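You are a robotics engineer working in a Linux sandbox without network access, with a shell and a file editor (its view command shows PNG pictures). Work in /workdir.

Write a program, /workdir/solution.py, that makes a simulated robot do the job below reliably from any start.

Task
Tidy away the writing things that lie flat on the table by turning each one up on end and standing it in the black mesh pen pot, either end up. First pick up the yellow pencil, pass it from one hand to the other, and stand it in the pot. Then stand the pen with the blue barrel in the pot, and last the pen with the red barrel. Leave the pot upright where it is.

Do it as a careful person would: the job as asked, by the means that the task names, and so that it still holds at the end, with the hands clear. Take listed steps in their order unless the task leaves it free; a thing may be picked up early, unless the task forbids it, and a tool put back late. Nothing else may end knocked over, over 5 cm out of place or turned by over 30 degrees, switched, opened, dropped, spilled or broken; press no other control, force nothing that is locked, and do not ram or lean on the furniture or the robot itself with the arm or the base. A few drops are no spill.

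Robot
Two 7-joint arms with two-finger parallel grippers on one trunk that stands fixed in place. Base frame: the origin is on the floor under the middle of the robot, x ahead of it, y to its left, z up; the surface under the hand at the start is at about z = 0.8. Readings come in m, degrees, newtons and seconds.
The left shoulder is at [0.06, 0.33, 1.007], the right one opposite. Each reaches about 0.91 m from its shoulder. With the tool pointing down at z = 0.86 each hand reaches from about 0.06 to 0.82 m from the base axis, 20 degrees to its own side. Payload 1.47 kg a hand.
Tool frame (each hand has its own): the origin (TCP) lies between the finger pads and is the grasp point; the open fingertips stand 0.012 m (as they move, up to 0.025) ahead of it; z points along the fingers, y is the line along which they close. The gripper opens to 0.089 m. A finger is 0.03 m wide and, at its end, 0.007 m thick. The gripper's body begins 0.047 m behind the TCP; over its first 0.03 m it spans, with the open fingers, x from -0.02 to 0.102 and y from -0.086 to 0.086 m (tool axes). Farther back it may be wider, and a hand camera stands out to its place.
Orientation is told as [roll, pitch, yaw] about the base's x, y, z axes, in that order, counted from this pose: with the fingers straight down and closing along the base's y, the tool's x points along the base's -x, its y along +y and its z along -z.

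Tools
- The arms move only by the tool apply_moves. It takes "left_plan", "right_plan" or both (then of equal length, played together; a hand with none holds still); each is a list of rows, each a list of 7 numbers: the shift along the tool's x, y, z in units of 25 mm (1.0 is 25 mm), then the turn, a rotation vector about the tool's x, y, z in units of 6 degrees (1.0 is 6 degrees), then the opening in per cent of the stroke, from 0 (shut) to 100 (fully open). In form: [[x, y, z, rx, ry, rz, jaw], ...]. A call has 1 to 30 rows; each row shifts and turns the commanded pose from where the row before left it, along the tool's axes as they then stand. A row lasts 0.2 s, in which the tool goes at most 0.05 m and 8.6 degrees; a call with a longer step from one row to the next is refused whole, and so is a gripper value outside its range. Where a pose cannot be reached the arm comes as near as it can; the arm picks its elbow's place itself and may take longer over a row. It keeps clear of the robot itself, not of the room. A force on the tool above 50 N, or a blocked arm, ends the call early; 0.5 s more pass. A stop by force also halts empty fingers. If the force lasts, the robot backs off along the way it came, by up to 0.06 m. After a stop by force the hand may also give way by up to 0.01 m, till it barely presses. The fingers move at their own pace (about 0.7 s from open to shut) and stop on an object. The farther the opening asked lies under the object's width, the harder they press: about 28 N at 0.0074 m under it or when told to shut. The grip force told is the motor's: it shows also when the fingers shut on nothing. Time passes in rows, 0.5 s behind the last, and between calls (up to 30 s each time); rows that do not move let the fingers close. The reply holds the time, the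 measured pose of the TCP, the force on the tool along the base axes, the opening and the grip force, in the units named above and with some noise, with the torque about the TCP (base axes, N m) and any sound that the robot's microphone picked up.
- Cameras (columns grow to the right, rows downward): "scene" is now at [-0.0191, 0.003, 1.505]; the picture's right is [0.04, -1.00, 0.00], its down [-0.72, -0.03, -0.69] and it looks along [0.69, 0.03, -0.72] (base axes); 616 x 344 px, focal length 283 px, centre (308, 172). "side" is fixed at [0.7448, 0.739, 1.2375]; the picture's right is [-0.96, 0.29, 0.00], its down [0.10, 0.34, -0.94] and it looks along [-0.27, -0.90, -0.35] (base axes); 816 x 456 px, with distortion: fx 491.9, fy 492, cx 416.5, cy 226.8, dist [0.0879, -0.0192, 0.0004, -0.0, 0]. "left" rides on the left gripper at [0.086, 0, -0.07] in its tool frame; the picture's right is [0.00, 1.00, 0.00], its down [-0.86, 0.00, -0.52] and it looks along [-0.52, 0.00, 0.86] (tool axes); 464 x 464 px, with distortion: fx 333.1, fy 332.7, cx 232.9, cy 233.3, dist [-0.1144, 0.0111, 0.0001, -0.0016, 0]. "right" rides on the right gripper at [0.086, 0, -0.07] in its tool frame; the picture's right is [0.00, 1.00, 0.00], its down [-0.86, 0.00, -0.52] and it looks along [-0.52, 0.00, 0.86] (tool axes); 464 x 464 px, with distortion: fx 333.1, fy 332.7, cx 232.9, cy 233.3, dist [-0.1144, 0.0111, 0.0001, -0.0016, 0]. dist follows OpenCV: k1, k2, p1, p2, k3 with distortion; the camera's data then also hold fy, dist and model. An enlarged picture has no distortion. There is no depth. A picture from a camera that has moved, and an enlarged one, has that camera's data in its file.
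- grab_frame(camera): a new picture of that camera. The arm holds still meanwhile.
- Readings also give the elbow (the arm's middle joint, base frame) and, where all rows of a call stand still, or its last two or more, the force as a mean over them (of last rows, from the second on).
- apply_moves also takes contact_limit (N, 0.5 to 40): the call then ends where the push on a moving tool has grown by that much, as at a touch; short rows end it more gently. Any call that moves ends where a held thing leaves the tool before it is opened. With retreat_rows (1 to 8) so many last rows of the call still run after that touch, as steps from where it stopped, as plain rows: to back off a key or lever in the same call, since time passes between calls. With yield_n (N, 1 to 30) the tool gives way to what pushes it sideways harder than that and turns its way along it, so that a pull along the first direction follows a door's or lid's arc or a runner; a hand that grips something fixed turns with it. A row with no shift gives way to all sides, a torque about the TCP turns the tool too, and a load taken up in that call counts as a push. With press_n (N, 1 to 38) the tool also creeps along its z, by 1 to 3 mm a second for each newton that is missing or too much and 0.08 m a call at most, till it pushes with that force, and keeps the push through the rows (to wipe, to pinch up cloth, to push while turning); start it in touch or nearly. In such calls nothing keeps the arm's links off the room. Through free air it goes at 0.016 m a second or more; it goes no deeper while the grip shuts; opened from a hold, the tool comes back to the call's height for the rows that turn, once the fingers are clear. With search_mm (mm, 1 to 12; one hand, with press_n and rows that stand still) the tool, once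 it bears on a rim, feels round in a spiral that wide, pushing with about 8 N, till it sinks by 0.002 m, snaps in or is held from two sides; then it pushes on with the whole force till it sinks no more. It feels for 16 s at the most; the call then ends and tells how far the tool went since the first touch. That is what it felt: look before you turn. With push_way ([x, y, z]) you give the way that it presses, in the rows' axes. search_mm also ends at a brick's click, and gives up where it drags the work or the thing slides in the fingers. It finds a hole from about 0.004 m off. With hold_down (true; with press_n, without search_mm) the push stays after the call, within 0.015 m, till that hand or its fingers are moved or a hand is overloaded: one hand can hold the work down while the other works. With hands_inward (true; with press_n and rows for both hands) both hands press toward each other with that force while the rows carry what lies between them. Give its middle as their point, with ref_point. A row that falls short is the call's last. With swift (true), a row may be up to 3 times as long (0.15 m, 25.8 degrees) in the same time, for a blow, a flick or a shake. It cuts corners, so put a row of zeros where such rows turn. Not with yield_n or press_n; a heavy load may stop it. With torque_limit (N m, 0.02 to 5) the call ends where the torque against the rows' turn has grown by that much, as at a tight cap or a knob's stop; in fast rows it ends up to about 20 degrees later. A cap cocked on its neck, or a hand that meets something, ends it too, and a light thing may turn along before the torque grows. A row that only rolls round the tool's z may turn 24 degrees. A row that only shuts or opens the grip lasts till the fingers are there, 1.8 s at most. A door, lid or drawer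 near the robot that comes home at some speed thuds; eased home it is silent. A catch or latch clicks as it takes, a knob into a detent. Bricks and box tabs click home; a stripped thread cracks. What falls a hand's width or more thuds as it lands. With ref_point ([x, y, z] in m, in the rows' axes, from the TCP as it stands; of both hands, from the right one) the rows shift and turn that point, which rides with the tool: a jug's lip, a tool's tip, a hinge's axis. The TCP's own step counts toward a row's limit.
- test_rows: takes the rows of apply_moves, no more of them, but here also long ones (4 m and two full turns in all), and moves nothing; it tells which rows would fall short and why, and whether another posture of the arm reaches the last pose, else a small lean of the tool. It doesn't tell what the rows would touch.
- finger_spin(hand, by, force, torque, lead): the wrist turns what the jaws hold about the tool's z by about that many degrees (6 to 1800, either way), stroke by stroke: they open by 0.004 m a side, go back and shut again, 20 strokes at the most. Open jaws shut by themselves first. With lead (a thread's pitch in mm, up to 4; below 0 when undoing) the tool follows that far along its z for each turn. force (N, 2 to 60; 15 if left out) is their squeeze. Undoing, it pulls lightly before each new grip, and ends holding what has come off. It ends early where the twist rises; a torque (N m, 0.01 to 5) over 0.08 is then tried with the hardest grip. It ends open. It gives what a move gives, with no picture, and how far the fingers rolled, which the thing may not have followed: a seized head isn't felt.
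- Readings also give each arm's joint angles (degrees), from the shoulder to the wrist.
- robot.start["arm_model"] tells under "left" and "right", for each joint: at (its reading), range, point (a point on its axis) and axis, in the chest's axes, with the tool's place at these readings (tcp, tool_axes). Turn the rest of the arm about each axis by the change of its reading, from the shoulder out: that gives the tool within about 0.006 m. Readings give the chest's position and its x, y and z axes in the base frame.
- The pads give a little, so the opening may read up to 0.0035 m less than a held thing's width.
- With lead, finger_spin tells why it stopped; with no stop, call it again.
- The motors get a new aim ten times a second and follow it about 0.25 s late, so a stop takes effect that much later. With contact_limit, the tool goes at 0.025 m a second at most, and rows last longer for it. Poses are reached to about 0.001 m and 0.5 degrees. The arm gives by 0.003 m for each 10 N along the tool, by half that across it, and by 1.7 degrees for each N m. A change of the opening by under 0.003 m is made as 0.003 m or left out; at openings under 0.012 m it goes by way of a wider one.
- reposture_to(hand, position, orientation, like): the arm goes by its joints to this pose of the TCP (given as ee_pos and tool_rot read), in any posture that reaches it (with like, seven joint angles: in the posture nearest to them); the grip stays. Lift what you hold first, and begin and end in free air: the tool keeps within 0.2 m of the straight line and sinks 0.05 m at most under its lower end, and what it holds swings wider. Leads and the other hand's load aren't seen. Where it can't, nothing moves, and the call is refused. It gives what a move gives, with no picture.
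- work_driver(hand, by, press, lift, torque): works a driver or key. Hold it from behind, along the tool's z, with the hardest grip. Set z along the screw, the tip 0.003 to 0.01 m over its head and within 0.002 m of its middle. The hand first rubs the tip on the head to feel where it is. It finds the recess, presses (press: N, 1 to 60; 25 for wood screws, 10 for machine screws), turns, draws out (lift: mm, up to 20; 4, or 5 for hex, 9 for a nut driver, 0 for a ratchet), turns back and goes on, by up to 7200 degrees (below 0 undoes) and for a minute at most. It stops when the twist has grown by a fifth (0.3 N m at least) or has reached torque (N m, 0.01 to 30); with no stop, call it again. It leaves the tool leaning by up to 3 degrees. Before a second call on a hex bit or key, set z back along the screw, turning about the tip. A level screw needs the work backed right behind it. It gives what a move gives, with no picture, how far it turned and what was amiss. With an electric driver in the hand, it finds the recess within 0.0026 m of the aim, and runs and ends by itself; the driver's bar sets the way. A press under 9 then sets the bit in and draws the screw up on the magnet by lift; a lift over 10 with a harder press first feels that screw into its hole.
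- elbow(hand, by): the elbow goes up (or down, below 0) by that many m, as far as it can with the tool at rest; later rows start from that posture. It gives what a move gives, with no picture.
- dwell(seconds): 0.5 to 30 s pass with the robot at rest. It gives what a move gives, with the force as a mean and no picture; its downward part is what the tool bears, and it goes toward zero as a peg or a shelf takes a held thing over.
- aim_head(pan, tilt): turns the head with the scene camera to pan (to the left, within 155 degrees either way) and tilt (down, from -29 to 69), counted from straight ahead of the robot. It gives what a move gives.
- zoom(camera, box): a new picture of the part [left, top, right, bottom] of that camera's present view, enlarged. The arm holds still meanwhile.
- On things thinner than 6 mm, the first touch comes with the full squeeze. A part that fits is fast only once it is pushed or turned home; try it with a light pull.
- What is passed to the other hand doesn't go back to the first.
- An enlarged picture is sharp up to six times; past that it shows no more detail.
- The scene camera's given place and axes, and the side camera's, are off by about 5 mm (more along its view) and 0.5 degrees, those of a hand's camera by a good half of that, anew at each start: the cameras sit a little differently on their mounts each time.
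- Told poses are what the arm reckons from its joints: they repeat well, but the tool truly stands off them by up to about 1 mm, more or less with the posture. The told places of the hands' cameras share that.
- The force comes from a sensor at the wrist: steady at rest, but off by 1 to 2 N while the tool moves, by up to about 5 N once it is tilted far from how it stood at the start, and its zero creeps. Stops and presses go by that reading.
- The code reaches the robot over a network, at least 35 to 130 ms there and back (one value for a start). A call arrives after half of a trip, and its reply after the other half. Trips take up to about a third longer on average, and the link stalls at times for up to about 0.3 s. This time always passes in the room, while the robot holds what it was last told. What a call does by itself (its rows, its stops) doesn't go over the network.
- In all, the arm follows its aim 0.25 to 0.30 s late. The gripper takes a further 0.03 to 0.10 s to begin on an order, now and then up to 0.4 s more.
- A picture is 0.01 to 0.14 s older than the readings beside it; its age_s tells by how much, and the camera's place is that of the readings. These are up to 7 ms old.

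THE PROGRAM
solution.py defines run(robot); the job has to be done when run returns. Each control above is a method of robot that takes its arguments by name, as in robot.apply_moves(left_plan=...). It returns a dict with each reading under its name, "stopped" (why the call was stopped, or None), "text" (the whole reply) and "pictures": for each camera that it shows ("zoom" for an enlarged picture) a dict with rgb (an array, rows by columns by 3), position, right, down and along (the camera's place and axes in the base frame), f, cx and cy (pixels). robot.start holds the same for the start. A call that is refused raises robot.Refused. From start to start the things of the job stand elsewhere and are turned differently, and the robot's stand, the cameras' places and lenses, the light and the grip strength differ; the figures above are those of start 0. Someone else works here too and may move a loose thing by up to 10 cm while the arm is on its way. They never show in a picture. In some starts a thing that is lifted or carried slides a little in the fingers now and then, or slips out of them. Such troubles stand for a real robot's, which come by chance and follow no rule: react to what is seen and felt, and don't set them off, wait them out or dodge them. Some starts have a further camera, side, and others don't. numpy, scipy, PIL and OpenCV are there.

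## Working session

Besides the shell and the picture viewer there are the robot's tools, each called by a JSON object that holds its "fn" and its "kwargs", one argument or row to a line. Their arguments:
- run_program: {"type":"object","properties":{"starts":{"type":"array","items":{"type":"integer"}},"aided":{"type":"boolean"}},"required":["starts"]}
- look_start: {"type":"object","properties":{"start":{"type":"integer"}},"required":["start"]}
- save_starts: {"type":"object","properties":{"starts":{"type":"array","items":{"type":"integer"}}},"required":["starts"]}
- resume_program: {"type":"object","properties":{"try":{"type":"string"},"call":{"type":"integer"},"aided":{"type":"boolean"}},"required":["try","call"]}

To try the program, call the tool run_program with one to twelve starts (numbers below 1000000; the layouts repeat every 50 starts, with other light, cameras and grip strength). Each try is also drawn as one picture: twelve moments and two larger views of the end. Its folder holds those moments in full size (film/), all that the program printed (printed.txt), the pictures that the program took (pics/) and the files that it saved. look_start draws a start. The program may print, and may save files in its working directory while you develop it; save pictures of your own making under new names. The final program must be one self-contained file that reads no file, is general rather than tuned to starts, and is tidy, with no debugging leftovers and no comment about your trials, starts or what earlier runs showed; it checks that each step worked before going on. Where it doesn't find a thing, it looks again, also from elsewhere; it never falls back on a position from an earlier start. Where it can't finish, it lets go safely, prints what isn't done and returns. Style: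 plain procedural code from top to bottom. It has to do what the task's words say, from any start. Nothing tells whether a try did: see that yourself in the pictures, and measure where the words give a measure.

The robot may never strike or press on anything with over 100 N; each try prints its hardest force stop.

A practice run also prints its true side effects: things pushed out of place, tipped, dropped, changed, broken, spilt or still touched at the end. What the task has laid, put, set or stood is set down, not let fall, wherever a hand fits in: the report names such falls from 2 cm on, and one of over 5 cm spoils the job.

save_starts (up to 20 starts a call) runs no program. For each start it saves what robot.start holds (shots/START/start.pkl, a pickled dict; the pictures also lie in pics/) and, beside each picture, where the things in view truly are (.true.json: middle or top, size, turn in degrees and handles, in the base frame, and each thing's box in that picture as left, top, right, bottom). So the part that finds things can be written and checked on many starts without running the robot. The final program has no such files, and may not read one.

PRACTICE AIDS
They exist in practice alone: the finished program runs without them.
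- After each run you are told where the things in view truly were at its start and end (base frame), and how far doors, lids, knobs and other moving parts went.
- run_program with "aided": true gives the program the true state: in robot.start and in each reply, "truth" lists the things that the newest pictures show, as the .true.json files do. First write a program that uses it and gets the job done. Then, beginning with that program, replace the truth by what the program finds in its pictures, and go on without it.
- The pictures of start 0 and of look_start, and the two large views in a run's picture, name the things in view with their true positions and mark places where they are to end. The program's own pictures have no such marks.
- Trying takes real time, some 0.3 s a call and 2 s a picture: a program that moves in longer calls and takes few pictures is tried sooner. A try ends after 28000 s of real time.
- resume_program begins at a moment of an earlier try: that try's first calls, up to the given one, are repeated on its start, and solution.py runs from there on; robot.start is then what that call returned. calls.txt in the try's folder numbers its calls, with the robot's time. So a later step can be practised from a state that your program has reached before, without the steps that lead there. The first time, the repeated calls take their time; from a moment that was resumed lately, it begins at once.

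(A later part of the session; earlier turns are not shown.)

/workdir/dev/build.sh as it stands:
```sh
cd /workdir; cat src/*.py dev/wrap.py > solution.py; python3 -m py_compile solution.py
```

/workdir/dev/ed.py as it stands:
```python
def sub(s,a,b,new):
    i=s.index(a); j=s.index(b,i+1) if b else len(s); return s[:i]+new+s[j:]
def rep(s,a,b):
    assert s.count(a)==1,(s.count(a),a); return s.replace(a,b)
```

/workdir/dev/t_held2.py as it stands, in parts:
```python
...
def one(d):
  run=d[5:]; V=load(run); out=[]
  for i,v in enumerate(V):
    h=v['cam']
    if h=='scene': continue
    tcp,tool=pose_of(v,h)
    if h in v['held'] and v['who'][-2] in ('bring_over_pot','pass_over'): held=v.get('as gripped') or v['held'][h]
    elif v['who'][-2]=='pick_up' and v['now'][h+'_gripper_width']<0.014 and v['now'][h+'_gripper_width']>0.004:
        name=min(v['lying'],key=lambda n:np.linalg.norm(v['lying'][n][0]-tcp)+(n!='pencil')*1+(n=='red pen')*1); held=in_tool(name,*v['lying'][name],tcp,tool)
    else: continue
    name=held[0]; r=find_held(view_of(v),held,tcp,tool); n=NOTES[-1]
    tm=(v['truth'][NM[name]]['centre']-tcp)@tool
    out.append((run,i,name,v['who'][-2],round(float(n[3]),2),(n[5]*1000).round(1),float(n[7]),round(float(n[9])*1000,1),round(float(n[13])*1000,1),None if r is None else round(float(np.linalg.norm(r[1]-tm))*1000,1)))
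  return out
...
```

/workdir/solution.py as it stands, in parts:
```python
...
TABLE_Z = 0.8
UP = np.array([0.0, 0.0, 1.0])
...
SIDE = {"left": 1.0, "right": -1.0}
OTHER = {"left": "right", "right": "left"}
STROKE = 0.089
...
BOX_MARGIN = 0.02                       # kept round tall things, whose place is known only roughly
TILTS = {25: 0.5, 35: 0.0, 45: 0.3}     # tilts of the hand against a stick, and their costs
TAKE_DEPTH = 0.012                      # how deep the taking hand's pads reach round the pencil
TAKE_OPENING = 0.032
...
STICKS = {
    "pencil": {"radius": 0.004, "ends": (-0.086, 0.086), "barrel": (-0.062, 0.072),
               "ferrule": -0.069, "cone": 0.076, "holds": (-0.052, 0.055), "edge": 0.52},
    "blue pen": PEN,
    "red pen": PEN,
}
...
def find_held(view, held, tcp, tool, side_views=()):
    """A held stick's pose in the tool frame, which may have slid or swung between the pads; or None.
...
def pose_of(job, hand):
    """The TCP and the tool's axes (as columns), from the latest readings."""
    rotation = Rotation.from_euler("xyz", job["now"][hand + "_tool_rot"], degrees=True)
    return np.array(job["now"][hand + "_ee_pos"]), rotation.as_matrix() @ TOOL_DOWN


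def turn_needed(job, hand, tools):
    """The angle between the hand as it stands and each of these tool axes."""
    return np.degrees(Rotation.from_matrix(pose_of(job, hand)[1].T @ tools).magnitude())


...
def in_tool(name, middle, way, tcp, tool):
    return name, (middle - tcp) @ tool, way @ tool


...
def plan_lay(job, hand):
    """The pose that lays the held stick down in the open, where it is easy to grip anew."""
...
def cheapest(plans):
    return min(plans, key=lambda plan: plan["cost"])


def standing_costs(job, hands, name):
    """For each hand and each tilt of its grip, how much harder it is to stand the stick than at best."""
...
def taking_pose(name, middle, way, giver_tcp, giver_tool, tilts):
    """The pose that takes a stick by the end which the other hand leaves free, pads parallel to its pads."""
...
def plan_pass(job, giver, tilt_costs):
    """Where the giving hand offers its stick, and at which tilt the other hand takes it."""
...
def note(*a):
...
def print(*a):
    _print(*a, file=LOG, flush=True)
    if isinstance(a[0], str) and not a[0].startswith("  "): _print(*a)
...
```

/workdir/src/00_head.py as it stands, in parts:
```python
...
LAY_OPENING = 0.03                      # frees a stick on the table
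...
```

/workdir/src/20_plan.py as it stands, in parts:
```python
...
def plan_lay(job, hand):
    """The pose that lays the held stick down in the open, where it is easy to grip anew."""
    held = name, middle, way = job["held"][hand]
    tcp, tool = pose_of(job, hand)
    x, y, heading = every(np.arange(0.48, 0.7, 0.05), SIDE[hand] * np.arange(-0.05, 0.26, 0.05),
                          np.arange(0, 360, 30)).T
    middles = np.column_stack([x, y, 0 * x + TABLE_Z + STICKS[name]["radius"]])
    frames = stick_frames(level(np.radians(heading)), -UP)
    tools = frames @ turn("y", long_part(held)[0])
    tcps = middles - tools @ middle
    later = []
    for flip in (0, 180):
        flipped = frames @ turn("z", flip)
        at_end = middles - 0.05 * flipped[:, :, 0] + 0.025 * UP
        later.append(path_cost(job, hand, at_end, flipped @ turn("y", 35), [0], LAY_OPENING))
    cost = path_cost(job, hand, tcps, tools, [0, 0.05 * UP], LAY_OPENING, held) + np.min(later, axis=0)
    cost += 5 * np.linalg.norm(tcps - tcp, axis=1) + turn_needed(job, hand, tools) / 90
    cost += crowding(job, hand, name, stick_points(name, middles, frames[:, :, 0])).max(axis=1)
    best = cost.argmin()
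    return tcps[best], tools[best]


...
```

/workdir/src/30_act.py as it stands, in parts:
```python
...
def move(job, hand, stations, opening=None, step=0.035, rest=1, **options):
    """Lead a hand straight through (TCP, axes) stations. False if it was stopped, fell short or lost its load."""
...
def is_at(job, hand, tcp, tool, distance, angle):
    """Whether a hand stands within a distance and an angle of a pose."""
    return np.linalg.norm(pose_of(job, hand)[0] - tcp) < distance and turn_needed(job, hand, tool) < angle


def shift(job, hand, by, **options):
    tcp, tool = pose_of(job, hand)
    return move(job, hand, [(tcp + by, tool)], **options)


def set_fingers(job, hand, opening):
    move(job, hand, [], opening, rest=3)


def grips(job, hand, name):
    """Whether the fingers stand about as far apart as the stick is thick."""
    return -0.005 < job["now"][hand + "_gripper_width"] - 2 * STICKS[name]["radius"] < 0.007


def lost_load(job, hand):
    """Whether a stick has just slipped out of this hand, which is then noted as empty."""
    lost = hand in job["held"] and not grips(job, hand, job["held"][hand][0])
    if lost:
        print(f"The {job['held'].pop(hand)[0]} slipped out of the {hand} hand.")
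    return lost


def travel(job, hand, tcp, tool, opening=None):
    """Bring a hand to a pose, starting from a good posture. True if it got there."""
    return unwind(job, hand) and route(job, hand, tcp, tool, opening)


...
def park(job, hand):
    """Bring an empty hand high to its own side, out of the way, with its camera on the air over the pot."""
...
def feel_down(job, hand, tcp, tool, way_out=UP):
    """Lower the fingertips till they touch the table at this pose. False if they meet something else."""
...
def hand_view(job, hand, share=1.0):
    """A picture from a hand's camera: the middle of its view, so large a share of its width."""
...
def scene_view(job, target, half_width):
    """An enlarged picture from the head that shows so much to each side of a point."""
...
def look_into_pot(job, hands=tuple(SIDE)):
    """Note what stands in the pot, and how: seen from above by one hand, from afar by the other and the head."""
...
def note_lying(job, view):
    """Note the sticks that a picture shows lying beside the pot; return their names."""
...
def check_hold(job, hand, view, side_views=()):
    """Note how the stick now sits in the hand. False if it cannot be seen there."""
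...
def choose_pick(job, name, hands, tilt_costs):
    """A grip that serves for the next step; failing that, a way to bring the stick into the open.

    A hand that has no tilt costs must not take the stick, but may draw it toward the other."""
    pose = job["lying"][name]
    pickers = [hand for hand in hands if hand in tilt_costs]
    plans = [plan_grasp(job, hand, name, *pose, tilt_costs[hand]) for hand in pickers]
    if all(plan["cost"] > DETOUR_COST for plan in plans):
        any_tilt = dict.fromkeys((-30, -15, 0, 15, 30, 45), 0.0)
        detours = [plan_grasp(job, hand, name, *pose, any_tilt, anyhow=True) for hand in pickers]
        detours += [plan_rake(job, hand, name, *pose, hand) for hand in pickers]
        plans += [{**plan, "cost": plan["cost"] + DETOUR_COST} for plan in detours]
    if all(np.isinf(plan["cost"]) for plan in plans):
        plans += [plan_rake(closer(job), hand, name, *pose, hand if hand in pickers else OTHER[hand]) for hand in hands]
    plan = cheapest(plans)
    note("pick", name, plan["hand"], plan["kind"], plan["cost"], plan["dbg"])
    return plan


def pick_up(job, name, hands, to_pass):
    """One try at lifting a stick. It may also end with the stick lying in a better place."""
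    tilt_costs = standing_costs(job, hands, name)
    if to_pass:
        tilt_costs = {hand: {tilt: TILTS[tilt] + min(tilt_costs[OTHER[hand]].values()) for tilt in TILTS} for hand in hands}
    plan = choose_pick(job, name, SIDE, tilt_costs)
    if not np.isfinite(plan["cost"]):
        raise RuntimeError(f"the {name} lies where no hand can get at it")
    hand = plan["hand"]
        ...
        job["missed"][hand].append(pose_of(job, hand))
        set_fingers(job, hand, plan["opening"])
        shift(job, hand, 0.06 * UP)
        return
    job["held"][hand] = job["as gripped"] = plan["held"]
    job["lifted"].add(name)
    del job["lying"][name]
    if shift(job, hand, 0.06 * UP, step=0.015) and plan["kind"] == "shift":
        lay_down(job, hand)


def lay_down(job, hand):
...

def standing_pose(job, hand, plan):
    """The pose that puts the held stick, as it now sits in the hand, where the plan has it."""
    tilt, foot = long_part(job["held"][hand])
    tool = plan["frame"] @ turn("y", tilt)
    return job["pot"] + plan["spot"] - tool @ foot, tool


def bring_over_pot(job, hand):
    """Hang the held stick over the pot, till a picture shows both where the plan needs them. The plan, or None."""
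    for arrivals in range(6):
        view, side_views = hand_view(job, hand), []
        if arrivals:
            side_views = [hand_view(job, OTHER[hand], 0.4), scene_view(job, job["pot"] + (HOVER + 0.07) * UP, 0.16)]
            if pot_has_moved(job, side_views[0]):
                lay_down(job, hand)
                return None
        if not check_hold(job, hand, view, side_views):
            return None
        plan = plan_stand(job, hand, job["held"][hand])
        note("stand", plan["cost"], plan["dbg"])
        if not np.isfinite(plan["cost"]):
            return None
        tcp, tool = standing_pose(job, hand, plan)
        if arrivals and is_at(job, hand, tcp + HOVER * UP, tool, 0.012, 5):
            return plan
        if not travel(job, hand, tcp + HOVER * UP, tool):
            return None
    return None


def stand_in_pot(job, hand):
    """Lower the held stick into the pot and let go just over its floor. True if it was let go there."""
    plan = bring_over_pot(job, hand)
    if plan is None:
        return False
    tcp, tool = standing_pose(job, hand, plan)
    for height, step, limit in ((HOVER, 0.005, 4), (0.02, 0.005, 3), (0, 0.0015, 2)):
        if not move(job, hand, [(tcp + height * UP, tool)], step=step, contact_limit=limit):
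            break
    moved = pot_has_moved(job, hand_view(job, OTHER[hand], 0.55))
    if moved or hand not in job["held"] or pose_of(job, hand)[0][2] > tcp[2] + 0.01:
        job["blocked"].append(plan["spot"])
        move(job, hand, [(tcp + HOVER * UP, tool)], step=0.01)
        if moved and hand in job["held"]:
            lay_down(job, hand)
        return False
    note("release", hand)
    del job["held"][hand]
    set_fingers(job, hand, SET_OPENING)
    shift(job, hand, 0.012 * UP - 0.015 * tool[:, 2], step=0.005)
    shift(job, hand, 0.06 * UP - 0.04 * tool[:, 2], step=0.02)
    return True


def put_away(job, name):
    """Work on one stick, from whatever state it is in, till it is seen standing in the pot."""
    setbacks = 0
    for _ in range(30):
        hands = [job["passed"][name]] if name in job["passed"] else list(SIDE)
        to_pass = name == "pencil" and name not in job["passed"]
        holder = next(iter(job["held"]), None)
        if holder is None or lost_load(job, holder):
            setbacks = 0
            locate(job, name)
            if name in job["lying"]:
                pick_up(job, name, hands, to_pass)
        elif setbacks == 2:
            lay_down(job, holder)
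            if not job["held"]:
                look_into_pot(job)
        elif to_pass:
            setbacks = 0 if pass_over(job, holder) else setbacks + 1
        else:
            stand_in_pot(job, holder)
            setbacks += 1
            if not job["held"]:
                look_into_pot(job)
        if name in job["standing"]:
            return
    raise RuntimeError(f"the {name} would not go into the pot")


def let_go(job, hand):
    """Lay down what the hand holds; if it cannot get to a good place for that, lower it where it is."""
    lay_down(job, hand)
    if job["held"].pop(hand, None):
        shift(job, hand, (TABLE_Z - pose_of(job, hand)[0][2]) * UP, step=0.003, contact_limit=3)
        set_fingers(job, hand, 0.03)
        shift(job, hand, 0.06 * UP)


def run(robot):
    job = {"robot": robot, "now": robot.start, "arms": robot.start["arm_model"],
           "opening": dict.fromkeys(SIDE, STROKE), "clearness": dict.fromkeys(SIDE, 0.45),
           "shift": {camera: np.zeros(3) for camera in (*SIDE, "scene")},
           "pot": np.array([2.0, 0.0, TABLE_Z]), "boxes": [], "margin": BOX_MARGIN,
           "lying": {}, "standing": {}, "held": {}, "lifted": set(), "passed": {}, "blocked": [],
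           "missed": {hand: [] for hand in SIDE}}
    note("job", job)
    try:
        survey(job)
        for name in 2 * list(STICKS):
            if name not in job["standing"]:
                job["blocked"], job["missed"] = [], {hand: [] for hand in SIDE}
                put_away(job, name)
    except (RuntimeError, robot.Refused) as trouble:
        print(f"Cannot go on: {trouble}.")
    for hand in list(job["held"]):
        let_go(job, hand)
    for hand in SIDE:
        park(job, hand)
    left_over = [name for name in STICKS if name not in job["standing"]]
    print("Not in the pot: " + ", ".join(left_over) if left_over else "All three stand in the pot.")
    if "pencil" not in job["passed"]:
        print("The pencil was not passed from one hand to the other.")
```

```bash
cd /workdir && python3 - <<'E'
import sys; sys.path.insert(0,'dev')
from ed import *
s=open('src/30_act.py').read()
s=rep(s,'''    plan = cheapest(plans)
    note("pick", name, plan["hand"], plan["kind"], plan["cost"], plan["dbg"])
    return plan
''','''    note("pick", name, *[cheapest(plans)[k] for k in ("hand", "kind", "cost")], ())
    return cheapest(plans)
''')
s=sub(s,'def pick_up(','def standing_pose(','''def note_miss(job, hand):
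    """Note that the hand's present pose was of no use, so that later plans prefer others."""
    job["missed"][hand].append(pose_of(job, hand))


def hover_over(job, name, plan, tilt_costs):
    """Bring a hand over a stick, till its own picture shows the stick where the plan has it. The plan, or None."""
    hand = plan["hand"]
    for _ in range(4):
        if not travel(job, hand, plan["tcp"] + 0.06 * plan["way_out"], plan["tool"], plan["opening"]):
            return None
        if name not in note_lying(job, hand_view(job, hand)):
            note_miss(job, hand)
            if name in job["lifted"]:
                look_into_pot(job, [hand])
            return None
        earlier, plan = plan, choose_pick(job, name, [hand], tilt_costs)
        if not np.isfinite(plan["cost"]):
            note_miss(job, hand)
            return None
        if np.linalg.norm(plan["tcp"] - earlier["tcp"]) < 0.015 and turn_needed(job, hand, plan["tool"]) < 8:
            return plan
    return None


def rake(job, hand, plan):
    """With the fingertips on the table, draw the stick along it and rise again."""
    shift(job, hand, 0.0012 * UP)
    shift(job, hand, plan["stroke"], step=0.005, contact_limit=8)
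    shift(job, hand, 0.06 * plan["way_out"])


def grip_and_lift(job, hand, name, plan):
    """With the fingertips on the table, close them on the stick and lift it. True if it came along."""
    shift(job, hand, 0.0006 * UP)
    set_fingers(job, hand, 0)
    caught = grips(job, hand, name)
    if caught and plan["kind"] == "grip":
        caught = find_held(hand_view(job, hand), plan["held"], *pose_of(job, hand)) is not None
    if not caught:
        note_miss(job, hand)
        set_fingers(job, hand, plan["opening"])
        shift(job, hand, 0.06 * UP)
        return False
    job["held"][hand] = job["as gripped"] = plan["held"]
    job["lifted"].add(name)
    del job["lying"][name]
    return shift(job, hand, 0.06 * UP, step=0.015)


def pick_up(job, name, hands, to_pass):
    """One try at lifting a stick with one of these hands. It may also end with the stick lying in a better place."""
    tilt_costs = standing_costs(job, hands, name)
    if to_pass:
        tilt_costs = {hand: {tilt: TILTS[tilt] + min(tilt_costs[OTHER[hand]].values()) for tilt in TILTS}
                      for hand in hands}
    plan = choose_pick(job, name, SIDE, tilt_costs)
    if not np.isfinite(plan["cost"]):
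        raise RuntimeError(f"the {name} lies where no hand can get at it")
    hand = plan["hand"]
    park(job, OTHER[hand])
    plan = hover_over(job, name, plan, tilt_costs)
    if plan is None:
        return
    if not (move(job, hand, [(plan["tcp"] + 0.04 * plan["way_out"], plan["tool"])], plan["opening"], step=0.015)
            and feel_down(job, hand, plan["tcp"], plan["tool"], plan["way_out"])):
        note_miss(job, hand)
        shift(job, hand, 0.06 * plan["way_out"])
    elif plan["kind"] == "rake":
        rake(job, hand, plan)
    elif grip_and_lift(job, hand, name, plan) and plan["kind"] == "shift":
        lay_down(job, hand)


def release_on_table(job, hand):
    job["held"].pop(hand, None)
    set_fingers(job, hand, LAY_OPENING)
    shift(job, hand, 0.06 * UP)


def lay_down(job, hand):
    """Lay the held stick on the table, in the open, and let go."""
    tcp, tool = plan_lay(job, hand)
    if travel(job, hand, tcp + 0.05 * UP, tool):
        feel_down(job, hand, tcp, tool)
        release_on_table(job, hand)


def offered(job, giver, tilt):
    """The giver's stick (name and pose in the base frame), and the pose in which the other hand takes it."""
    tcp, tool = pose_of(job, giver)
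    name, middle, way = job["held"][giver]
    stick = name, tcp + tool @ middle, tool @ way
    return stick, *taking_pose(*stick, tcp, tool, tilt)


def pass_over(job, giver, name):
    """Pass the held stick to the other hand. True once that hand alone has had it."""
    taker = OTHER[giver]
    in_view = check_hold(job, giver, hand_view(job, giver))
    plan = plan_pass(job, giver, standing_costs(job, [taker], name)[taker])
    if not in_view or not np.isfinite(plan["cost"]):
        lay_down(job, giver)
        return False
    note("pass", plan["cost"], ())
    if not travel(job, giver, plan["tcp"], plan["tool"]):
        return False
    (_, middle, _), tcp, tool = offered(job, giver, plan["tilt"])
    if not travel(job, taker, tcp - 0.06 * tool[:, 2], tool, TAKE_OPENING):
        return False
    if not check_hold(job, giver, hand_view(job, giver), [scene_view(job, middle, 0.14)]):
        return False

    stick, tcp, tool = offered(job, giver, plan["tilt"])
    if move(job, taker, [(tcp - 0.04 * tool[:, 2], tool)]):
        move(job, taker, [(tcp, tool)], step=0.005, contact_limit=5)
    if is_at(job, taker, tcp, tool, TAKE_DEPTH / 2, 4):
        set_fingers(job, taker, 0)
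    if not grips(job, taker, name):
        set_fingers(job, taker, TAKE_OPENING)
        shift(job, taker, -0.06 * tool[:, 2])
        return False

    job["as gripped"] = in_tool(*stick, *pose_of(job, taker))
    job["held"] = {taker: job["as gripped"]}
    set_fingers(job, giver, TAKE_OPENING)
    shift(job, giver, -0.06 * pose_of(job, giver)[1][:, 2])
    if not lost_load(job, taker):
        job["passed"][name] = taker
    park(job, giver)
    return name in job["passed"]


''')
s=rep(s,'note("stand", plan["cost"], plan["dbg"])','note("stand", plan["cost"], plan["spot"])')
s=rep(s,'''    """Lower the held stick into the pot and let go just over its floor. True if it was let go there."""
    plan = bring_over_pot(job, hand)
    if plan is None:
        return False
''','''    """Lower the held stick into the pot and let go just over its floor; if it does not get there, lift it again."""
    plan = bring_over_pot(job, hand)
    if plan is None:
        return
''')
s=rep(s,'''            lay_down(job, hand)
        return False
    note("release", hand)''','''            lay_down(job, hand)
        return
    note("release", hand)''')
s=rep(s,'''step=0.02)
    return True
''','''step=0.02)
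''')
s=rep(s,'pass_over(job, holder)','pass_over(job, holder, name)')
s=sub(s,'''    if job["held"].pop(hand, None):
        shift(job, hand, (TABLE_Z''','    note("job", job)','''    if hand in job["held"]:
        shift(job, hand, (TABLE_Z - pose_of(job, hand)[0][2]) * UP, step=0.003, contact_limit=3)
        release_on_table(job, hand)


def run(robot):
    job = {
        "robot": robot,
        "arms": robot.start["arm_model"],
        "now": robot.start,                                 # the latest readings
        "opening": dict.fromkeys(SIDE, STROKE),             # as last asked of each hand
        "scene": None,                                      # the head's whole picture
        "shift": {camera: np.zeros(3) for camera in (*SIDE, "scene")},      # from each camera's told place
        "clearness": dict.fromkeys(SIDE, 0.45),             # what a new measure of that shift has to beat
        "pot": np.array([2.0, 0.0, TABLE_Z]),               # out of the way till it has been found
        "boxes": [],                                        # round tall things on the table
        "margin": BOX_MARGIN,
        "lying": {},                                        # by name, the sticks' poses on the table
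        "standing": {},                                     # and in the pot
        "held": {},                                         # by hand, a stick's name and pose in the tool frame
        "as gripped": None,                                 # the same, when the fingers closed
        "lifted": set(),
        "passed": {},                                       # by name, the hand that a stick was passed to
        "blocked": [],                                      # spots in the pot that the stick did not get down to
        "missed": {hand: [] for hand in SIDE},              # poses that were of no use
    }
''')
s=rep(s,'''        for name in 2 * list(STICKS):
''','''        for name in 2 * list(STICKS):                       # the second round is for any that came out again
''')
open('src/30_act.py','w').write(s)
E
cat > dev/final.sh <<'E'
cd /workdir; cat src/*.py | grep -vE '^\s*note\(' | python3 -c "import sys; open('solution.py','w').write(sys.stdin.read().rstrip()+'\n')"; python3 -m py_compile solution.py
E
sed -i "s/=='pick_up' and/in ('pick_up','grip_and_lift') and/" dev/t_held2.py; sed -i "s/\[-2\]in (/[-2] in (/" dev/t_held2.py
bash dev/final.sh; awk 'length > 120 {print FNR": "length}' solution.py; grep -n "dbg\|note(" solution.py; wc -l solution.py
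python3 - <<'E'
import ast,builtins
t=ast.parse(open('/workdir/solution.py').read())
loads={n.id for n in ast.walk(t) if isinstance(n,ast.Name) and isinstance(n.ctx,ast.Load)}
top=set()
for n in t.body:
    if isinstance(n,ast.FunctionDef): top.add(n.name)
    if isinstance(n,ast.Assign): top|={x.id for x in n.targets}
    if isinstance(n,(ast.Import,ast.ImportFrom)): top|={(a.asname or a.name) for a in n.names}
print('unused top',top-loads)
for f in t.body:
    if isinstance(f,ast.FunctionDef):
        st={n.id for n in ast.walk(f) if isinstance(n,ast.Name) and isinstance(n.ctx,ast.Store)}|{a.arg for a in ast.walk(f) if isinstance(a,ast.arg)}|{n.name for n in ast.walk(f) if isinstance(n,(ast.FunctionDef,ast.ExceptHandler)) and n is not f}
        ld={n.id for n in ast.walk(f) if isinstance(n,ast.Name) and isinstance(n.ctx,ast.Load)}
        if st-ld-{'_'}: print(f.name,'unused',st-ld)
        if ld-st-top-set(dir(builtins)): print(f.name,'undefined',ld-st-top-set(dir(builtins)))
        if st&top: print(f.name,'shadows',st&top)
E
bash dev/build.sh
```

```text
1328 solution.py
unused top {'run'}
plan_lay unused {'way', 'tool'}
```

```bash
cd /workdir && python3 - <<'E'
import sys; sys.path.insert(0,'dev')
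from ed import *
s=open('src/20_plan.py').read()
s=rep(s,'''    held = name, middle, way = job["held"][hand]
    tcp, tool = pose_of(job, hand)
''','''    held = name, middle, _ = job["held"][hand]
''')
s=rep(s,'cost += 5 * np.linalg.norm(tcps - tcp, axis=1) + turn_needed','cost += 5 * np.linalg.norm(tcps - pose_of(job, hand)[0], axis=1) + turn_needed')
open('src/20_plan.py','w').write(s)
E
bash dev/build.sh
```

```text
(no output)
```

{"fn": "run_program", "kwargs": {
  "starts": [172,183,185,186,187,188,189,201,205,208,210,230],
  "aided": true
}}

```text
start 172: the program ran to its end; ended at 315 s after 155 calls; force stops 0; side effects: none; picture: runs/026_start172/film.png
truly, at the start (base frame, m): pencil middle [0.777, 0.255, 0.804], turned 81.0 degrees; pen pot middle [0.703, -0.024, 0.849], turned 1.0 degrees; blue ballpoint pen middle [0.718, -0.14, 0.805], turned 160.0 degrees; red ballpoint pen middle [0.552, -0.065, 0.805], turned -139.0 degrees; lab request pad middle [0.511, 0.615, 0.805], turned -84.0 degrees; screen cloth middle [0.442, 0.79, 0.801], its own corners [[0.362, 0.865, 0.801], [0.369, 0.72, 0.801], [0.514, 0.72, 0.801], [0.507, 0.864, 0.801]], 100% lying open
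truly, at the end (base frame, m): pencil middle [0.717, -0.031, 0.875], turned 159.0 degrees; pen pot middle [0.703, -0.024, 0.849], turned 1.0 degrees; blue ballpoint pen middle [0.715, 0.002, 0.878], turned 59.0 degrees; red ballpoint pen middle [0.703, -0.053, 0.878], turned -103.0 degrees; visit form middle [0.495, -0.442, 0.8], its own corners [[0.359, -0.329, 0.8], [0.352, -0.545, 0.801], [0.631, -0.555, 0.8], [0.638, -0.339, 0.8]], 100% lying open; lab request pad middle [0.511, 0.615, 0.805], turned -84.0 degrees; charging dock middle [0.745, -0.65, 0.823], turned -90.0 degrees; rubber stamp middle [0.716, 0.685, 0.839], turned -82.0 degrees
truly, parts that move: teal clipboard latch turns from 0 (shut) to 30 (open) degrees: -0 at the start, -0 to -0 on the way, -0 at the end; teal clipboard lid turns from 0 (shut) to 110 (open) degrees: 91.1 at the start, 91.1 to 91.1 on the way, 91.1 at the end; teal clipboard clip turns from 0 (shut) to 50 (open) degrees: -0 at the start, -0 to -0 on the way, -0 at the end; blue pen button slides from 0 (shut) to 5 (open) mm: -0 at the start, -0 to -0 on the way, -0 at the end; black pen button slides from 0 (shut) to 5 (open) mm: -0 at the start, -0 to -0 on the way, -0 at the end; teal clipboard pen flap turns from 0 (shut) to 91 (open) degrees: -0 at the start, -0 to -0 on the way, -0 at the end; red pen button slides from 0 (shut) to 5 (open) mm: -0 at the start, -0 to -0 on the way, -0 at the end; left top drawer slides from 0 (shut) to 420 (open) mm: 0 at the start, 0 to 0 on the way, 0 at the end
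The pencil slipped out of the right hand.
All three stand in the pot.

start 183: the program ran to its end; ended at 316 s after 161 calls; force stops 0; side effects: none; picture: runs/026_start183/film.png
truly, at the start (base frame, m): pencil middle [0.78, 0.178, 0.804], turned 74.0 degrees; pen pot middle [0.713, 0.009, 0.849], turned -46.0 degrees; blue ballpoint pen middle [0.625, -0.179, 0.805], turned 92.0 degrees; red ballpoint pen middle [0.512, -0.146, 0.805], turned -72.0 degrees; red pen button middle [0.49, -0.081, 0.805], slid to -0.0 (shut 0.0, open 0.005)
truly, at the end (base frame, m): pencil middle [0.738, -0.007, 0.888], turned -28.0 degrees; pen pot middle [0.713, 0.009, 0.849], turned -46.0 degrees; blue ballpoint pen middle [0.733, 0.029, 0.868], turned -162.0 degrees; red ballpoint pen middle [0.684, -0.003, 0.875], turned -70.0 degrees; visit form middle [0.495, -0.492, 0.8], its own corners [[0.359, -0.379, 0.8], [0.352, -0.595, 0.801], [0.631, -0.605, 0.8], [0.638, -0.389, 0.8]], 100% lying open; lab request pad middle [0.523, 0.565, 0.805], turned -84.0 degrees; rubber stamp middle [0.728, 0.635, 0.839], turned -82.0 degrees; teal clipboard latch middle [0.826, -0.098, 1.063], turned to -0.0 degrees (shut 0.0, open 30.0)
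truly, parts that move: red pen button slides from 0 (shut) to 5 (open) mm: -0 at the start, -0 to -0 on the way, -0 at the end; surface cleaner bottle trigger turns from 0 (shut) to 20 (open) degrees: -0 at the start, -0 to -0 on the way, -0 at the end; teal clipboard latch turns from 0 (shut) to 30 (open) degrees: -0 at the start, -0 to -0 on the way, -0 at the end; blue pen button slides from 0 (shut) to 5 (open) mm: -0 at the start, -0 to -0 on the way, -0 at the end; teal clipboard lid turns from 0 (shut) to 110 (open) degrees: 91.1 at the start, 91.1 to 91.1 on the way, 91.1 at the end; teal clipboard clip turns from 0 (shut) to 50 (open) degrees: -0 at the start, -0 to -0 on the way, -0 at the end; teal clipboard pen flap turns from 0 (shut) to 91 (open) degrees: -0 at the start, -0 to -0 on the way, -0 at the end
All three stand in the pot.

start 185: the program ran to its end; ended at 253 s after 126 calls; force stops 0; side effects: none; picture: runs/026_start185/film.png
truly, at the start (base frame, m): pencil middle [0.515, 0.195, 0.804], turned 112.0 degrees; pen pot middle [0.672, 0.051, 0.849], turned -152.0 degrees; blue ballpoint pen middle [0.525, -0.041, 0.805], turned 96.0 degrees; red ballpoint pen middle [0.446, -0.004, 0.805], turned -108.0 degrees; red pen button middle [0.466, 0.062, 0.805], slid to -0.0 (shut 0.0, open 0.005)
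truly, at the end (base frame, m): pencil middle [0.687, 0.051, 0.875], turned 176.0 degrees; pen pot middle [0.672, 0.051, 0.849], turned -152.0 degrees; blue ballpoint pen middle [0.685, 0.078, 0.878], turned 66.0 degrees; red ballpoint pen middle [0.69, 0.036, 0.866], turned -157.0 degrees; visit form middle [0.495, -0.442, 0.8], its own corners [[0.359, -0.329, 0.8], [0.352, -0.545, 0.801], [0.631, -0.555, 0.8], [0.638, -0.339, 0.8]], 100% lying open; lab request pad middle [0.475, 0.586, 0.805], turned -84.0 degrees; rubber stamp middle [0.68, 0.656, 0.839], turned -82.0 degrees; charging dock middle [0.745, -0.65, 0.823], turned -90.0 degrees
truly, parts that move: red pen button slides from 0 (shut) to 5 (open) mm: -0 at the start, -0 to -0 on the way, -0 at the end; teal clipboard latch turns from 0 (shut) to 30 (open) degrees: -0 at the start, -0 to -0 on the way, -0 at the end; teal clipboard lid turns from 0 (shut) to 110 (open) degrees: 91.1 at the start, 91.1 to 91.1 on the way, 91.1 at the end; teal clipboard clip turns from 0 (shut) to 50 (open) degrees: -0 at the start, -0 to -0 on the way, -0 at the end; teal clipboard pen flap turns from 0 (shut) to 91 (open) degrees: -0 at the start, -0 to -0 on the way, -0 at the end; blue pen button slides from 0 (shut) to 5 (open) mm: -0 at the start, -0 to -0 on the way, -0 at the end; left top drawer slides from 0 (shut) to 420 (open) mm: 0 at the start, 0 to 0 on the way, 0 at the end; black pen button slides from 0 (shut) to 5 (open) mm: -0 at the start, -0 to -0 on the way, -0 at the end
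All three stand in the pot.

start 186: the program ran to its end; ended at 286 s after 128 calls; force stops 0; side effects: none; picture: runs/026_start186/film.png
truly, at the start (base frame, m): pencil middle [0.735, 0.214, 0.804], turned 47.0 degrees; pen pot middle [0.728, -0.018, 0.849], turned -71.0 degrees; blue ballpoint pen middle [0.748, -0.127, 0.805], turned -6.0 degrees; red ballpoint pen middle [0.585, -0.052, 0.805], turned 118.0 degrees
truly, at the end (base frame, m): pencil middle [0.758, -0.023, 0.888], turned -5.0 degrees; pen pot middle [0.728, -0.018, 0.849], turned -71.0 degrees; blue ballpoint pen middle [0.747, 0.001, 0.868], turned -147.0 degrees; red ballpoint pen middle [0.729, -0.021, 0.858], turned 136.0 degrees; visit form middle [0.495, -0.442, 0.8], its own corners [[0.359, -0.329, 0.8], [0.352, -0.545, 0.801], [0.631, -0.555, 0.8], [0.638, -0.339, 0.8]], 100% lying open; lab request pad middle [0.587, 0.615, 0.805], turned -84.0 degrees; charging dock middle [0.745, -0.65, 0.823], turned -90.0 degrees
truly, parts that move: teal clipboard clip turns from 0 (shut) to 50 (open) degrees: -0 at the start, -0 to -0 on the way, -0 at the end; teal clipboard latch turns from 0 (shut) to 30 (open) degrees: -0 at the start, -0 to -0 on the way, -0 at the end; teal clipboard lid turns from 0 (shut) to 110 (open) degrees: 91.1 at the start, 91.1 to 91.1 on the way, 91.1 at the end; blue pen button slides from 0 (shut) to 5 (open) mm: -0 at the start, -0 to -0 on the way, -0 at the end; black pen button slides from 0 (shut) to 5 (open) mm: -0 at the start, -0 to -0 on the way, -0 at the end; teal clipboard pen flap turns from 0 (shut) to 91 (open) degrees: -0 at the start, -0 to -0 on the way, -0 at the end; red pen button slides from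 0 (shut) to 5 (open) mm: -0 at the start, -0 to -0 on the way, -0 at the end
All three stand in the pot.

start 187: the program ran to its end; ended at 392 s after 183 calls; force stops 0; side effects: none; picture: runs/026_start187/film.png
truly, at the start (base frame, m): pencil middle [0.508, 0.004, 0.804], turned -76.0 degrees; pen pot middle [0.66, 0.046, 0.849], turned 157.0 degrees; blue ballpoint pen middle [0.763, -0.085, 0.805], turned -57.0 degrees; red ballpoint pen middle [0.608, -0.167, 0.805], turned 97.0 degrees; red pen button middle [0.617, -0.235, 0.805], slid to -0.0 (shut 0.0, open 0.005)
truly, at the end (base frame, m): pencil middle [0.675, 0.049, 0.875], turned -177.0 degrees; pen pot middle [0.66, 0.046, 0.849], turned 157.0 degrees; blue ballpoint pen middle [0.654, 0.042, 0.858], turned -41.0 degrees; red ballpoint pen middle [0.647, 0.068, 0.867], turned -24.0 degrees; visit form middle [0.495, -0.492, 0.8], its own corners [[0.359, -0.379, 0.8], [0.352, -0.595, 0.801], [0.631, -0.605, 0.8], [0.638, -0.389, 0.8]], 100% lying open; lab request pad middle [0.535, 0.565, 0.805], turned -84.0 degrees; rubber stamp middle [0.74, 0.635, 0.839], turned -82.0 degrees; red pen button middle [0.633, 0.075, 0.935], slid to -0.0 (shut 0.0, open 0.005); teal clipboard latch middle [0.826, -0.098, 1.063], turned to -0.0 degrees (shut 0.0, open 30.0); blue pen button middle [0.625, 0.068, 0.915], slid to -0.0 (shut 0.0, open 0.005)
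truly, parts that move: red pen button slides from 0 (shut) to 5 (open) mm: -0 at the start, -0 to -0 on the way, -0 at the end; surface cleaner bottle trigger turns from 0 (shut) to 20 (open) degrees: -0 at the start, -0 to -0 on the way, -0 at the end; teal clipboard latch turns from 0 (shut) to 30 (open) degrees: -0 at the start, -0 to -0 on the way, -0 at the end; teal clipboard clip turns from 0 (shut) to 50 (open) degrees: -0 at the start, -0 to -0 on the way, -0 at the end; teal clipboard lid turns from 0 (shut) to 110 (open) degrees: 91.1 at the start, 91.1 to 91.1 on the way, 91.1 at the end; blue pen button slides from 0 (shut) to 5 (open) mm: -0 at the start, -0 to -0 on the way, -0 at the end; teal clipboard pen flap turns from 0 (shut) to 91 (open) degrees: -0 at the start, -0 to -0 on the way, -0 at the end
The pencil slipped out of the left hand.
All three stand in the pot.

start 188: the program ran to its end; ended at 336 s after 167 calls; force stops 0; side effects: none; picture: runs/026_start188/film.png
truly, at the start (base frame, m): pencil middle [0.55, 0.364, 0.804], turned -127.0 degrees; pen pot middle [0.669, 0.043, 0.849], turned 147.0 degrees; blue ballpoint pen middle [0.501, -0.169, 0.805], turned -31.0 degrees; red ballpoint pen middle [0.453, -0.102, 0.805], turned -2.0 degrees; red pen button middle [0.383, -0.101, 0.805], slid to -0.0 (shut 0.0, open 0.005); blue pen button middle [0.441, -0.134, 0.805], slid to -0.0 (shut 0.0, open 0.005); teal clipboard latch middle [0.776, -0.048, 1.063], turned to -0.0 degrees (shut 0.0, open 30.0)
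truly, at the end (base frame, m): pencil middle [0.685, 0.042, 0.875], turned -177.0 degrees; pen pot middle [0.669, 0.043, 0.849], turned 147.0 degrees; blue ballpoint pen middle [0.684, 0.017, 0.878], turned -69.0 degrees; red ballpoint pen middle [0.684, 0.061, 0.867], turned -136.0 degrees; visit form middle [0.445, -0.442, 0.8], its own corners [[0.309, -0.329, 0.8], [0.302, -0.545, 0.801], [0.581, -0.555, 0.8], [0.588, -0.339, 0.8]], 100% lying open; rubber stamp middle [0.63, 0.65, 0.839], turned -82.0 degrees; lab request pad middle [0.425, 0.58, 0.805], turned -84.0 degrees; charging dock middle [0.695, -0.65, 0.823], turned -90.0 degrees; teal clipboard clip middle [0.76, 0.097, 0.941], turned to -0.0 degrees (shut 0.0, open 50.0); red pen button middle [0.695, 0.072, 0.935], slid to -0.0 (shut 0.0, open 0.005)
truly, parts that move: red pen button slides from 0 (shut) to 5 (open) mm: -0 at the start, -0 to -0 on the way, -0 at the end; blue pen button slides from 0 (shut) to 5 (open) mm: -0 at the start, -0 to -0 on the way, -0 at the end; teal clipboard latch turns from 0 (shut) to 30 (open) degrees: -0 at the start, -0 to -0 on the way, -0 at the end; teal clipboard clip turns from 0 (shut) to 50 (open) degrees: -0 at the start, -0 to -0 on the way, -0 at the end; teal clipboard lid turns from 0 (shut) to 110 (open) degrees: 91.1 at the start, 91.1 to 91.1 on the way, 91.1 at the end; teal clipboard pen flap turns from 0 (shut) to 91 (open) degrees: -0 at the start, -0 to -0 on the way, -0 at the end; black pen button slides from 0 (shut) to 5 (open) mm: -0 at the start, -0 to -0 on the way, -0 at the end; left top drawer slides from 0 (shut) to 420 (open) mm: 0 at the start, 0 to 0 on the way, 0 at the end
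The pencil slipped out of the left hand.
The pencil slipped out of the left hand.
All three stand in the pot.

start 189: the program ran to its end; ended at 282 s after 128 calls; force stops 0; side effects: none; picture: runs/026_start189/film.png
truly, at the start (base frame, m): pencil middle [0.608, 0.131, 0.804], turned -106.0 degrees; pen pot middle [0.763, -0.056, 0.849], turned 90.0 degrees; blue ballpoint pen middle [0.661, -0.155, 0.805], turned -47.0 degrees; red ballpoint pen middle [0.538, -0.121, 0.805], turned 31.0 degrees; red pen button middle [0.479, -0.157, 0.805], slid to -0.0 (shut 0.0, open 0.005)
truly, at the end (base frame, m): pencil middle [0.789, -0.072, 0.888], turned -33.0 degrees; pen pot middle [0.763, -0.056, 0.849], turned 90.0 degrees; blue ballpoint pen middle [0.78, -0.034, 0.868], turned -143.0 degrees; red ballpoint pen middle [0.739, -0.043, 0.869], turned -57.0 degrees; visit form middle [0.545, -0.442, 0.8], its own corners [[0.409, -0.329, 0.8], [0.402, -0.545, 0.801], [0.681, -0.555, 0.8], [0.688, -0.339, 0.8]], 100% lying open; lab request pad middle [0.582, 0.615, 0.805], turned -84.0 degrees; charging dock middle [0.795, -0.65, 0.823], turned -90.0 degrees; lined note sheet middle [0.54, -0.702, 0.8], its own corners [[0.395, -0.602, 0.801], [0.406, -0.817, 0.8], [0.685, -0.803, 0.8], [0.674, -0.587, 0.8]], 100% lying open
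truly, parts that move: red pen button slides from 0 (shut) to 5 (open) mm: -0 at the start, -0 to -0 on the way, -0 at the end; teal clipboard latch turns from 0 (shut) to 30 (open) degrees: -0 at the start, -0 to -0 on the way, -0 at the end; teal clipboard lid turns from 0 (shut) to 110 (open) degrees: 91.1 at the start, 91.1 to 91.1 on the way, 91.1 at the end; teal clipboard clip turns from 0 (shut) to 50 (open) degrees: -0 at the start, -0 to -0 on the way, -0 at the end; black pen button slides from 0 (shut) to 5 (open) mm: -0 at the start, -0 to -0 on the way, -0 at the end; teal clipboard pen flap turns from 0 (shut) to 91 (open) degrees: -0 at the start, -0 to -0 on the way, -0 at the end; blue pen button slides from 0 (shut) to 5 (open) mm: -0 at the start, -0 to -0 on the way, -0 at the end
All three stand in the pot.

start 201: the program ran to its end; ended at 340 s after 153 calls; force stops 0; side effects: none; picture: runs/026_start201/film.png
truly, at the start (base frame, m): pencil middle [0.53, 0.383, 0.804], turned 2.0 degrees; pen pot middle [0.689, 0.146, 0.849], turned 106.0 degrees; blue ballpoint pen middle [0.646, -0.025, 0.805], turned 28.0 degrees; red ballpoint pen middle [0.568, -0.13, 0.805], turned -130.0 degrees; teal clipboard latch middle [0.776, 0.002, 1.063], turned to -0.0 degrees (shut 0.0, open 30.0)
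truly, at the end (base frame, m): pencil middle [0.711, 0.127, 0.887], turned -35.0 degrees; pen pot middle [0.689, 0.146, 0.849], turned 106.0 degrees; blue ballpoint pen middle [0.708, 0.166, 0.868], turned -151.0 degrees; red ballpoint pen middle [0.71, 0.143, 0.874], turned -18.0 degrees; blue pen button middle [0.716, 0.171, 0.937], slid to -0.0 (shut 0.0, open 0.005); visit form middle [0.445, -0.392, 0.8], its own corners [[0.309, -0.279, 0.8], [0.302, -0.495, 0.801], [0.581, -0.505, 0.8], [0.588, -0.289, 0.8]], 100% lying open; teal clipboard clip middle [0.76, 0.147, 0.941], turned to -0.0 degrees (shut 0.0, open 50.0); charging dock middle [0.695, -0.6, 0.823], turned -90.0 degrees; lab request pad middle [0.556, 0.665, 0.805], turned -84.0 degrees; lined note sheet middle [0.44, -0.652, 0.8], its own corners [[0.295, -0.552, 0.801], [0.306, -0.767, 0.8], [0.585, -0.753, 0.8], [0.574, -0.537, 0.8]], 100% lying open
truly, parts that move: teal clipboard latch turns from 0 (shut) to 30 (open) degrees: -0 at the start, -0 to -0 on the way, -0 at the end; teal clipboard clip turns from 0 (shut) to 50 (open) degrees: -0 at the start, -0 to -0 on the way, -0 at the end; teal clipboard lid turns from 0 (shut) to 110 (open) degrees: 91.1 at the start, 91.1 to 91.1 on the way, 91.1 at the end; teal clipboard pen flap turns from 0 (shut) to 91 (open) degrees: -0 at the start, -0 to -0 on the way, -0 at the end; blue pen button slides from 0 (shut) to 5 (open) mm: -0 at the start, -0 to -0 on the way, -0 at the end; red pen button slides from 0 (shut) to 5 (open) mm: -0 at the start, -0 to -0 on the way, -0 at the end; black pen button slides from 0 (shut) to 5 (open) mm: -0 at the start, -0 to -0 on the way, -0 at the end; left top drawer slides from 0 (shut) to 420 (open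) mm: 0 at the start, 0 to 0 on the way, 0 at the end
All three stand in the pot.

start 205: the program ran to its end; ended at 278 s after 137 calls; force stops 0; side effects: none; picture: runs/026_start205/film.png
truly, at the start (base frame, m): pencil middle [0.739, 0.333, 0.804], turned 84.0 degrees; pen pot middle [0.696, 0.028, 0.849], turned -41.0 degrees; blue ballpoint pen middle [0.612, -0.082, 0.805], turned -92.0 degrees; red ballpoint pen middle [0.437, -0.125, 0.805], turned -166.0 degrees; teal clipboard latch middle [0.776, -0.048, 1.063], turned to -0.0 degrees (shut 0.0, open 30.0)
truly, at the end (base frame, m): pencil middle [0.71, 0.002, 0.887], turned -52.0 degrees; pen pot middle [0.696, 0.028, 0.849], turned -41.0 degrees; blue ballpoint pen middle [0.721, 0.042, 0.878], turned 30.0 degrees; red ballpoint pen middle [0.671, 0.045, 0.878], turned 147.0 degrees; visit form middle [0.445, -0.442, 0.8], its own corners [[0.309, -0.329, 0.8], [0.302, -0.545, 0.801], [0.581, -0.555, 0.8], [0.588, -0.339, 0.8]], 100% lying open; lab request pad middle [0.556, 0.615, 0.805], turned -84.0 degrees; charging dock middle [0.695, -0.65, 0.823], turned -90.0 degrees; teal clipboard clip middle [0.76, 0.097, 0.941], turned to -0.0 degrees (shut 0.0, open 50.0); teal clipboard latch middle [0.776, -0.048, 1.063], turned to -0.0 degrees (shut 0.0, open 30.0); rubber stamp middle [0.761, 0.685, 0.839], turned -82.0 degrees
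truly, parts that move: teal clipboard latch turns from 0 (shut) to 30 (open) degrees: -0 at the start, -0 to -0 on the way, -0 at the end; teal clipboard clip turns from 0 (shut) to 50 (open) degrees: -0 at the start, -0 to -0 on the way, -0 at the end; teal clipboard lid turns from 0 (shut) to 110 (open) degrees: 91.1 at the start, 91.1 to 91.1 on the way, 91.1 at the end; blue pen button slides from 0 (shut) to 5 (open) mm: -0 at the start, -0 to -0 on the way, -0 at the end; teal clipboard pen flap turns from 0 (shut) to 91 (open) degrees: -0 at the start, -0 to -0 on the way, -0 at the end; red pen button slides from 0 (shut) to 5 (open) mm: -0 at the start, -0 to -0 on the way, -0 at the end; black pen button slides from 0 (shut) to 5 (open) mm: -0 at the start, -0 to -0 on the way, -0 at the end
All three stand in the pot.

start 208: the program ran to its end; ended at 306 s after 155 calls; force stops 0; side effects: none; picture: runs/026_start208/film.png
truly, at the start (base frame, m): pencil middle [0.671, 0.302, 0.804], turned 175.0 degrees; pen pot middle [0.722, -0.031, 0.849], turned 56.0 degrees; blue ballpoint pen middle [0.83, -0.17, 0.805], turned 92.0 degrees; red ballpoint pen middle [0.622, -0.093, 0.805], turned -108.0 degrees; screen cloth middle [0.492, 0.79, 0.801], its own corners [[0.412, 0.865, 0.801], [0.419, 0.72, 0.801], [0.564, 0.72, 0.801], [0.557, 0.864, 0.801]], 100% lying open; lab request pad middle [0.611, 0.615, 0.805], turned -84.0 degrees
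truly, at the end (base frame, m): pencil middle [0.716, -0.016, 0.875], turned -56.0 degrees; pen pot middle [0.722, -0.031, 0.849], turned 56.0 degrees; blue ballpoint pen middle [0.748, -0.019, 0.868], turned -138.0 degrees; red ballpoint pen middle [0.695, -0.043, 0.878], turned -178.0 degrees; visit form middle [0.545, -0.442, 0.8], its own corners [[0.409, -0.329, 0.8], [0.402, -0.545, 0.801], [0.681, -0.555, 0.8], [0.688, -0.339, 0.8]], 100% lying open; lab request pad middle [0.611, 0.615, 0.805], turned -84.0 degrees; lined note sheet middle [0.54, -0.702, 0.8], its own corners [[0.395, -0.602, 0.801], [0.406, -0.817, 0.8], [0.685, -0.803, 0.8], [0.674, -0.587, 0.8]], 100% lying open
truly, parts that move: teal clipboard lid turns from 0 (shut) to 110 (open) degrees: 91.1 at the start, 91.1 to 91.1 on the way, 91.1 at the end; teal clipboard latch turns from 0 (shut) to 30 (open) degrees: -0 at the start, -0 to -0 on the way, -0 at the end; teal clipboard clip turns from 0 (shut) to 50 (open) degrees: -0 at the start, -0 to -0 on the way, -0 at the end; red pen button slides from 0 (shut) to 5 (open) mm: -0 at the start, -0 to -0 on the way, -0 at the end; blue pen button slides from 0 (shut) to 5 (open) mm: -0 at the start, -0 to -0 on the way, -0 at the end; black pen button slides from 0 (shut) to 5 (open) mm: -0 at the start, -0 to -0 on the way, -0 at the end; teal clipboard pen flap turns from 0 (shut) to 91 (open) degrees: -0 at the start, -0 to -0 on the way, -0 at the end; left top drawer slides from 0 (shut) to 420 (open) mm: 0 at the start, 0 to 0 on the way, 0 at the end
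The pencil slipped out of the left hand.
The pencil slipped out of the left hand.
The pencil slipped out of the right hand.
All three stand in the pot.

start 210: the program ran to its end; ended at 291 s after 139 calls; force stops 0; side effects: none; picture: runs/026_start210/film.png
truly, at the start (base frame, m): pencil middle [0.553, 0.259, 0.804], turned 58.0 degrees; pen pot middle [0.7, 0.035, 0.849], turned 109.0 degrees; blue ballpoint pen middle [0.632, -0.102, 0.805], turned -120.0 degrees; red ballpoint pen middle [0.483, -0.153, 0.805], turned 131.0 degrees; red pen button middle [0.53, -0.204, 0.805], slid to -0.0 (shut 0.0, open 0.005); teal clipboard latch middle [0.776, -0.048, 1.063], turned to -0.0 degrees (shut 0.0, open 30.0)
truly, at the end (base frame, m): pencil middle [0.703, 0.051, 0.875], turned -122.0 degrees; pen pot middle [0.7, 0.035, 0.849], turned 109.0 degrees; blue ballpoint pen middle [0.718, 0.048, 0.872], turned 78.0 degrees; red ballpoint pen middle [0.676, 0.052, 0.878], turned 106.0 degrees; visit form middle [0.445, -0.442, 0.8], its own corners [[0.309, -0.329, 0.8], [0.302, -0.545, 0.801], [0.581, -0.555, 0.8], [0.588, -0.339, 0.8]], 100% lying open; lab request pad middle [0.504, 0.615, 0.805], turned -84.0 degrees; charging dock middle [0.695, -0.65, 0.823], turned -90.0 degrees; rubber stamp middle [0.709, 0.685, 0.839], turned -82.0 degrees; teal clipboard clip middle [0.76, 0.097, 0.941], turned to -0.0 degrees (shut 0.0, open 50.0)
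truly, parts that move: red pen button slides from 0 (shut) to 5 (open) mm: -0 at the start, -0 to -0 on the way, -0 at the end; teal clipboard latch turns from 0 (shut) to 30 (open) degrees: -0 at the start, -0 to -0 on the way, -0 at the end; teal clipboard clip turns from 0 (shut) to 50 (open) degrees: -0 at the start, -0 to -0 on the way, -0 at the end; teal clipboard lid turns from 0 (shut) to 110 (open) degrees: 91.1 at the start, 91.1 to 91.1 on the way, 91.1 at the end; blue pen button slides from 0 (shut) to 5 (open) mm: -0 at the start, -0 to -0 on the way, -0 at the end; black pen button slides from 0 (shut) to 5 (open) mm: -0 at the start, -0 to -0 on the way, -0 at the end; teal clipboard pen flap turns from 0 (shut) to 91 (open) degrees: -0 at the start, -0 to -0 on the way, -0 at the end; left top drawer slides from 0 (shut) to 420 (open) mm: 0 at the start, 0 to 0 on the way, 0 at the end
All three stand in the pot.

start 230: the program ran to its end; ended at 283 s after 139 calls; force stops 0; side effects: none; picture: runs/026_start230/film.png
truly, at the start (base frame, m): pencil middle [0.641, 0.327, 0.804], turned -92.0 degrees; pen pot middle [0.632, -0.065, 0.849], turned 99.0 degrees; blue ballpoint pen middle [0.74, -0.079, 0.805], turned 48.0 degrees; red ballpoint pen middle [0.525, -0.157, 0.805], turned -112.0 degrees
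truly, at the end (base frame, m): pencil middle [0.647, -0.06, 0.875], turned -177.0 degrees; pen pot middle [0.632, -0.065, 0.849], turned 99.0 degrees; blue ballpoint pen middle [0.654, -0.075, 0.867], turned -141.0 degrees; red ballpoint pen middle [0.635, -0.092, 0.877], turned -86.0 degrees; visit form middle [0.495, -0.492, 0.8], its own corners [[0.359, -0.379, 0.8], [0.352, -0.595, 0.801], [0.631, -0.605, 0.8], [0.638, -0.389, 0.8]], 100% lying open; lab request pad middle [0.561, 0.565, 0.805], turned -84.0 degrees; teal clipboard latch middle [0.826, -0.098, 1.063], turned to -0.0 degrees (shut 0.0, open 30.0); rubber stamp middle [0.766, 0.635, 0.839], turned -82.0 degrees
truly, parts that move: teal clipboard latch turns from 0 (shut) to 30 (open) degrees: -0 at the start, -0 to -0 on the way, -0 at the end; teal clipboard lid turns from 0 (shut) to 110 (open) degrees: 91.1 at the start, 91.1 to 91.1 on the way, 91.1 at the end; teal clipboard clip turns from 0 (shut) to 50 (open) degrees: -0 at the start, -0 to -0 on the way, -0 at the end; red pen button slides from 0 (shut) to 5 (open) mm: -0 at the start, -0 to -0 on the way, -0 at the end; blue pen button slides from 0 (shut) to 5 (open) mm: -0 at the start, -0 to -0 on the way, -0 at the end; teal clipboard pen flap turns from 0 (shut) to 91 (open) degrees: -0 at the start, -0 to -0 on the way, -0 at the end; left top drawer slides from 0 (shut) to 420 (open) mm: 0 at the start, 0 to 0 on the way, 0 at the end; black pen button slides from 0 (shut) to 5 (open) mm: -0 at the start, -0 to -0 on the way, -0 at the end
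All three stand in the pot.
```

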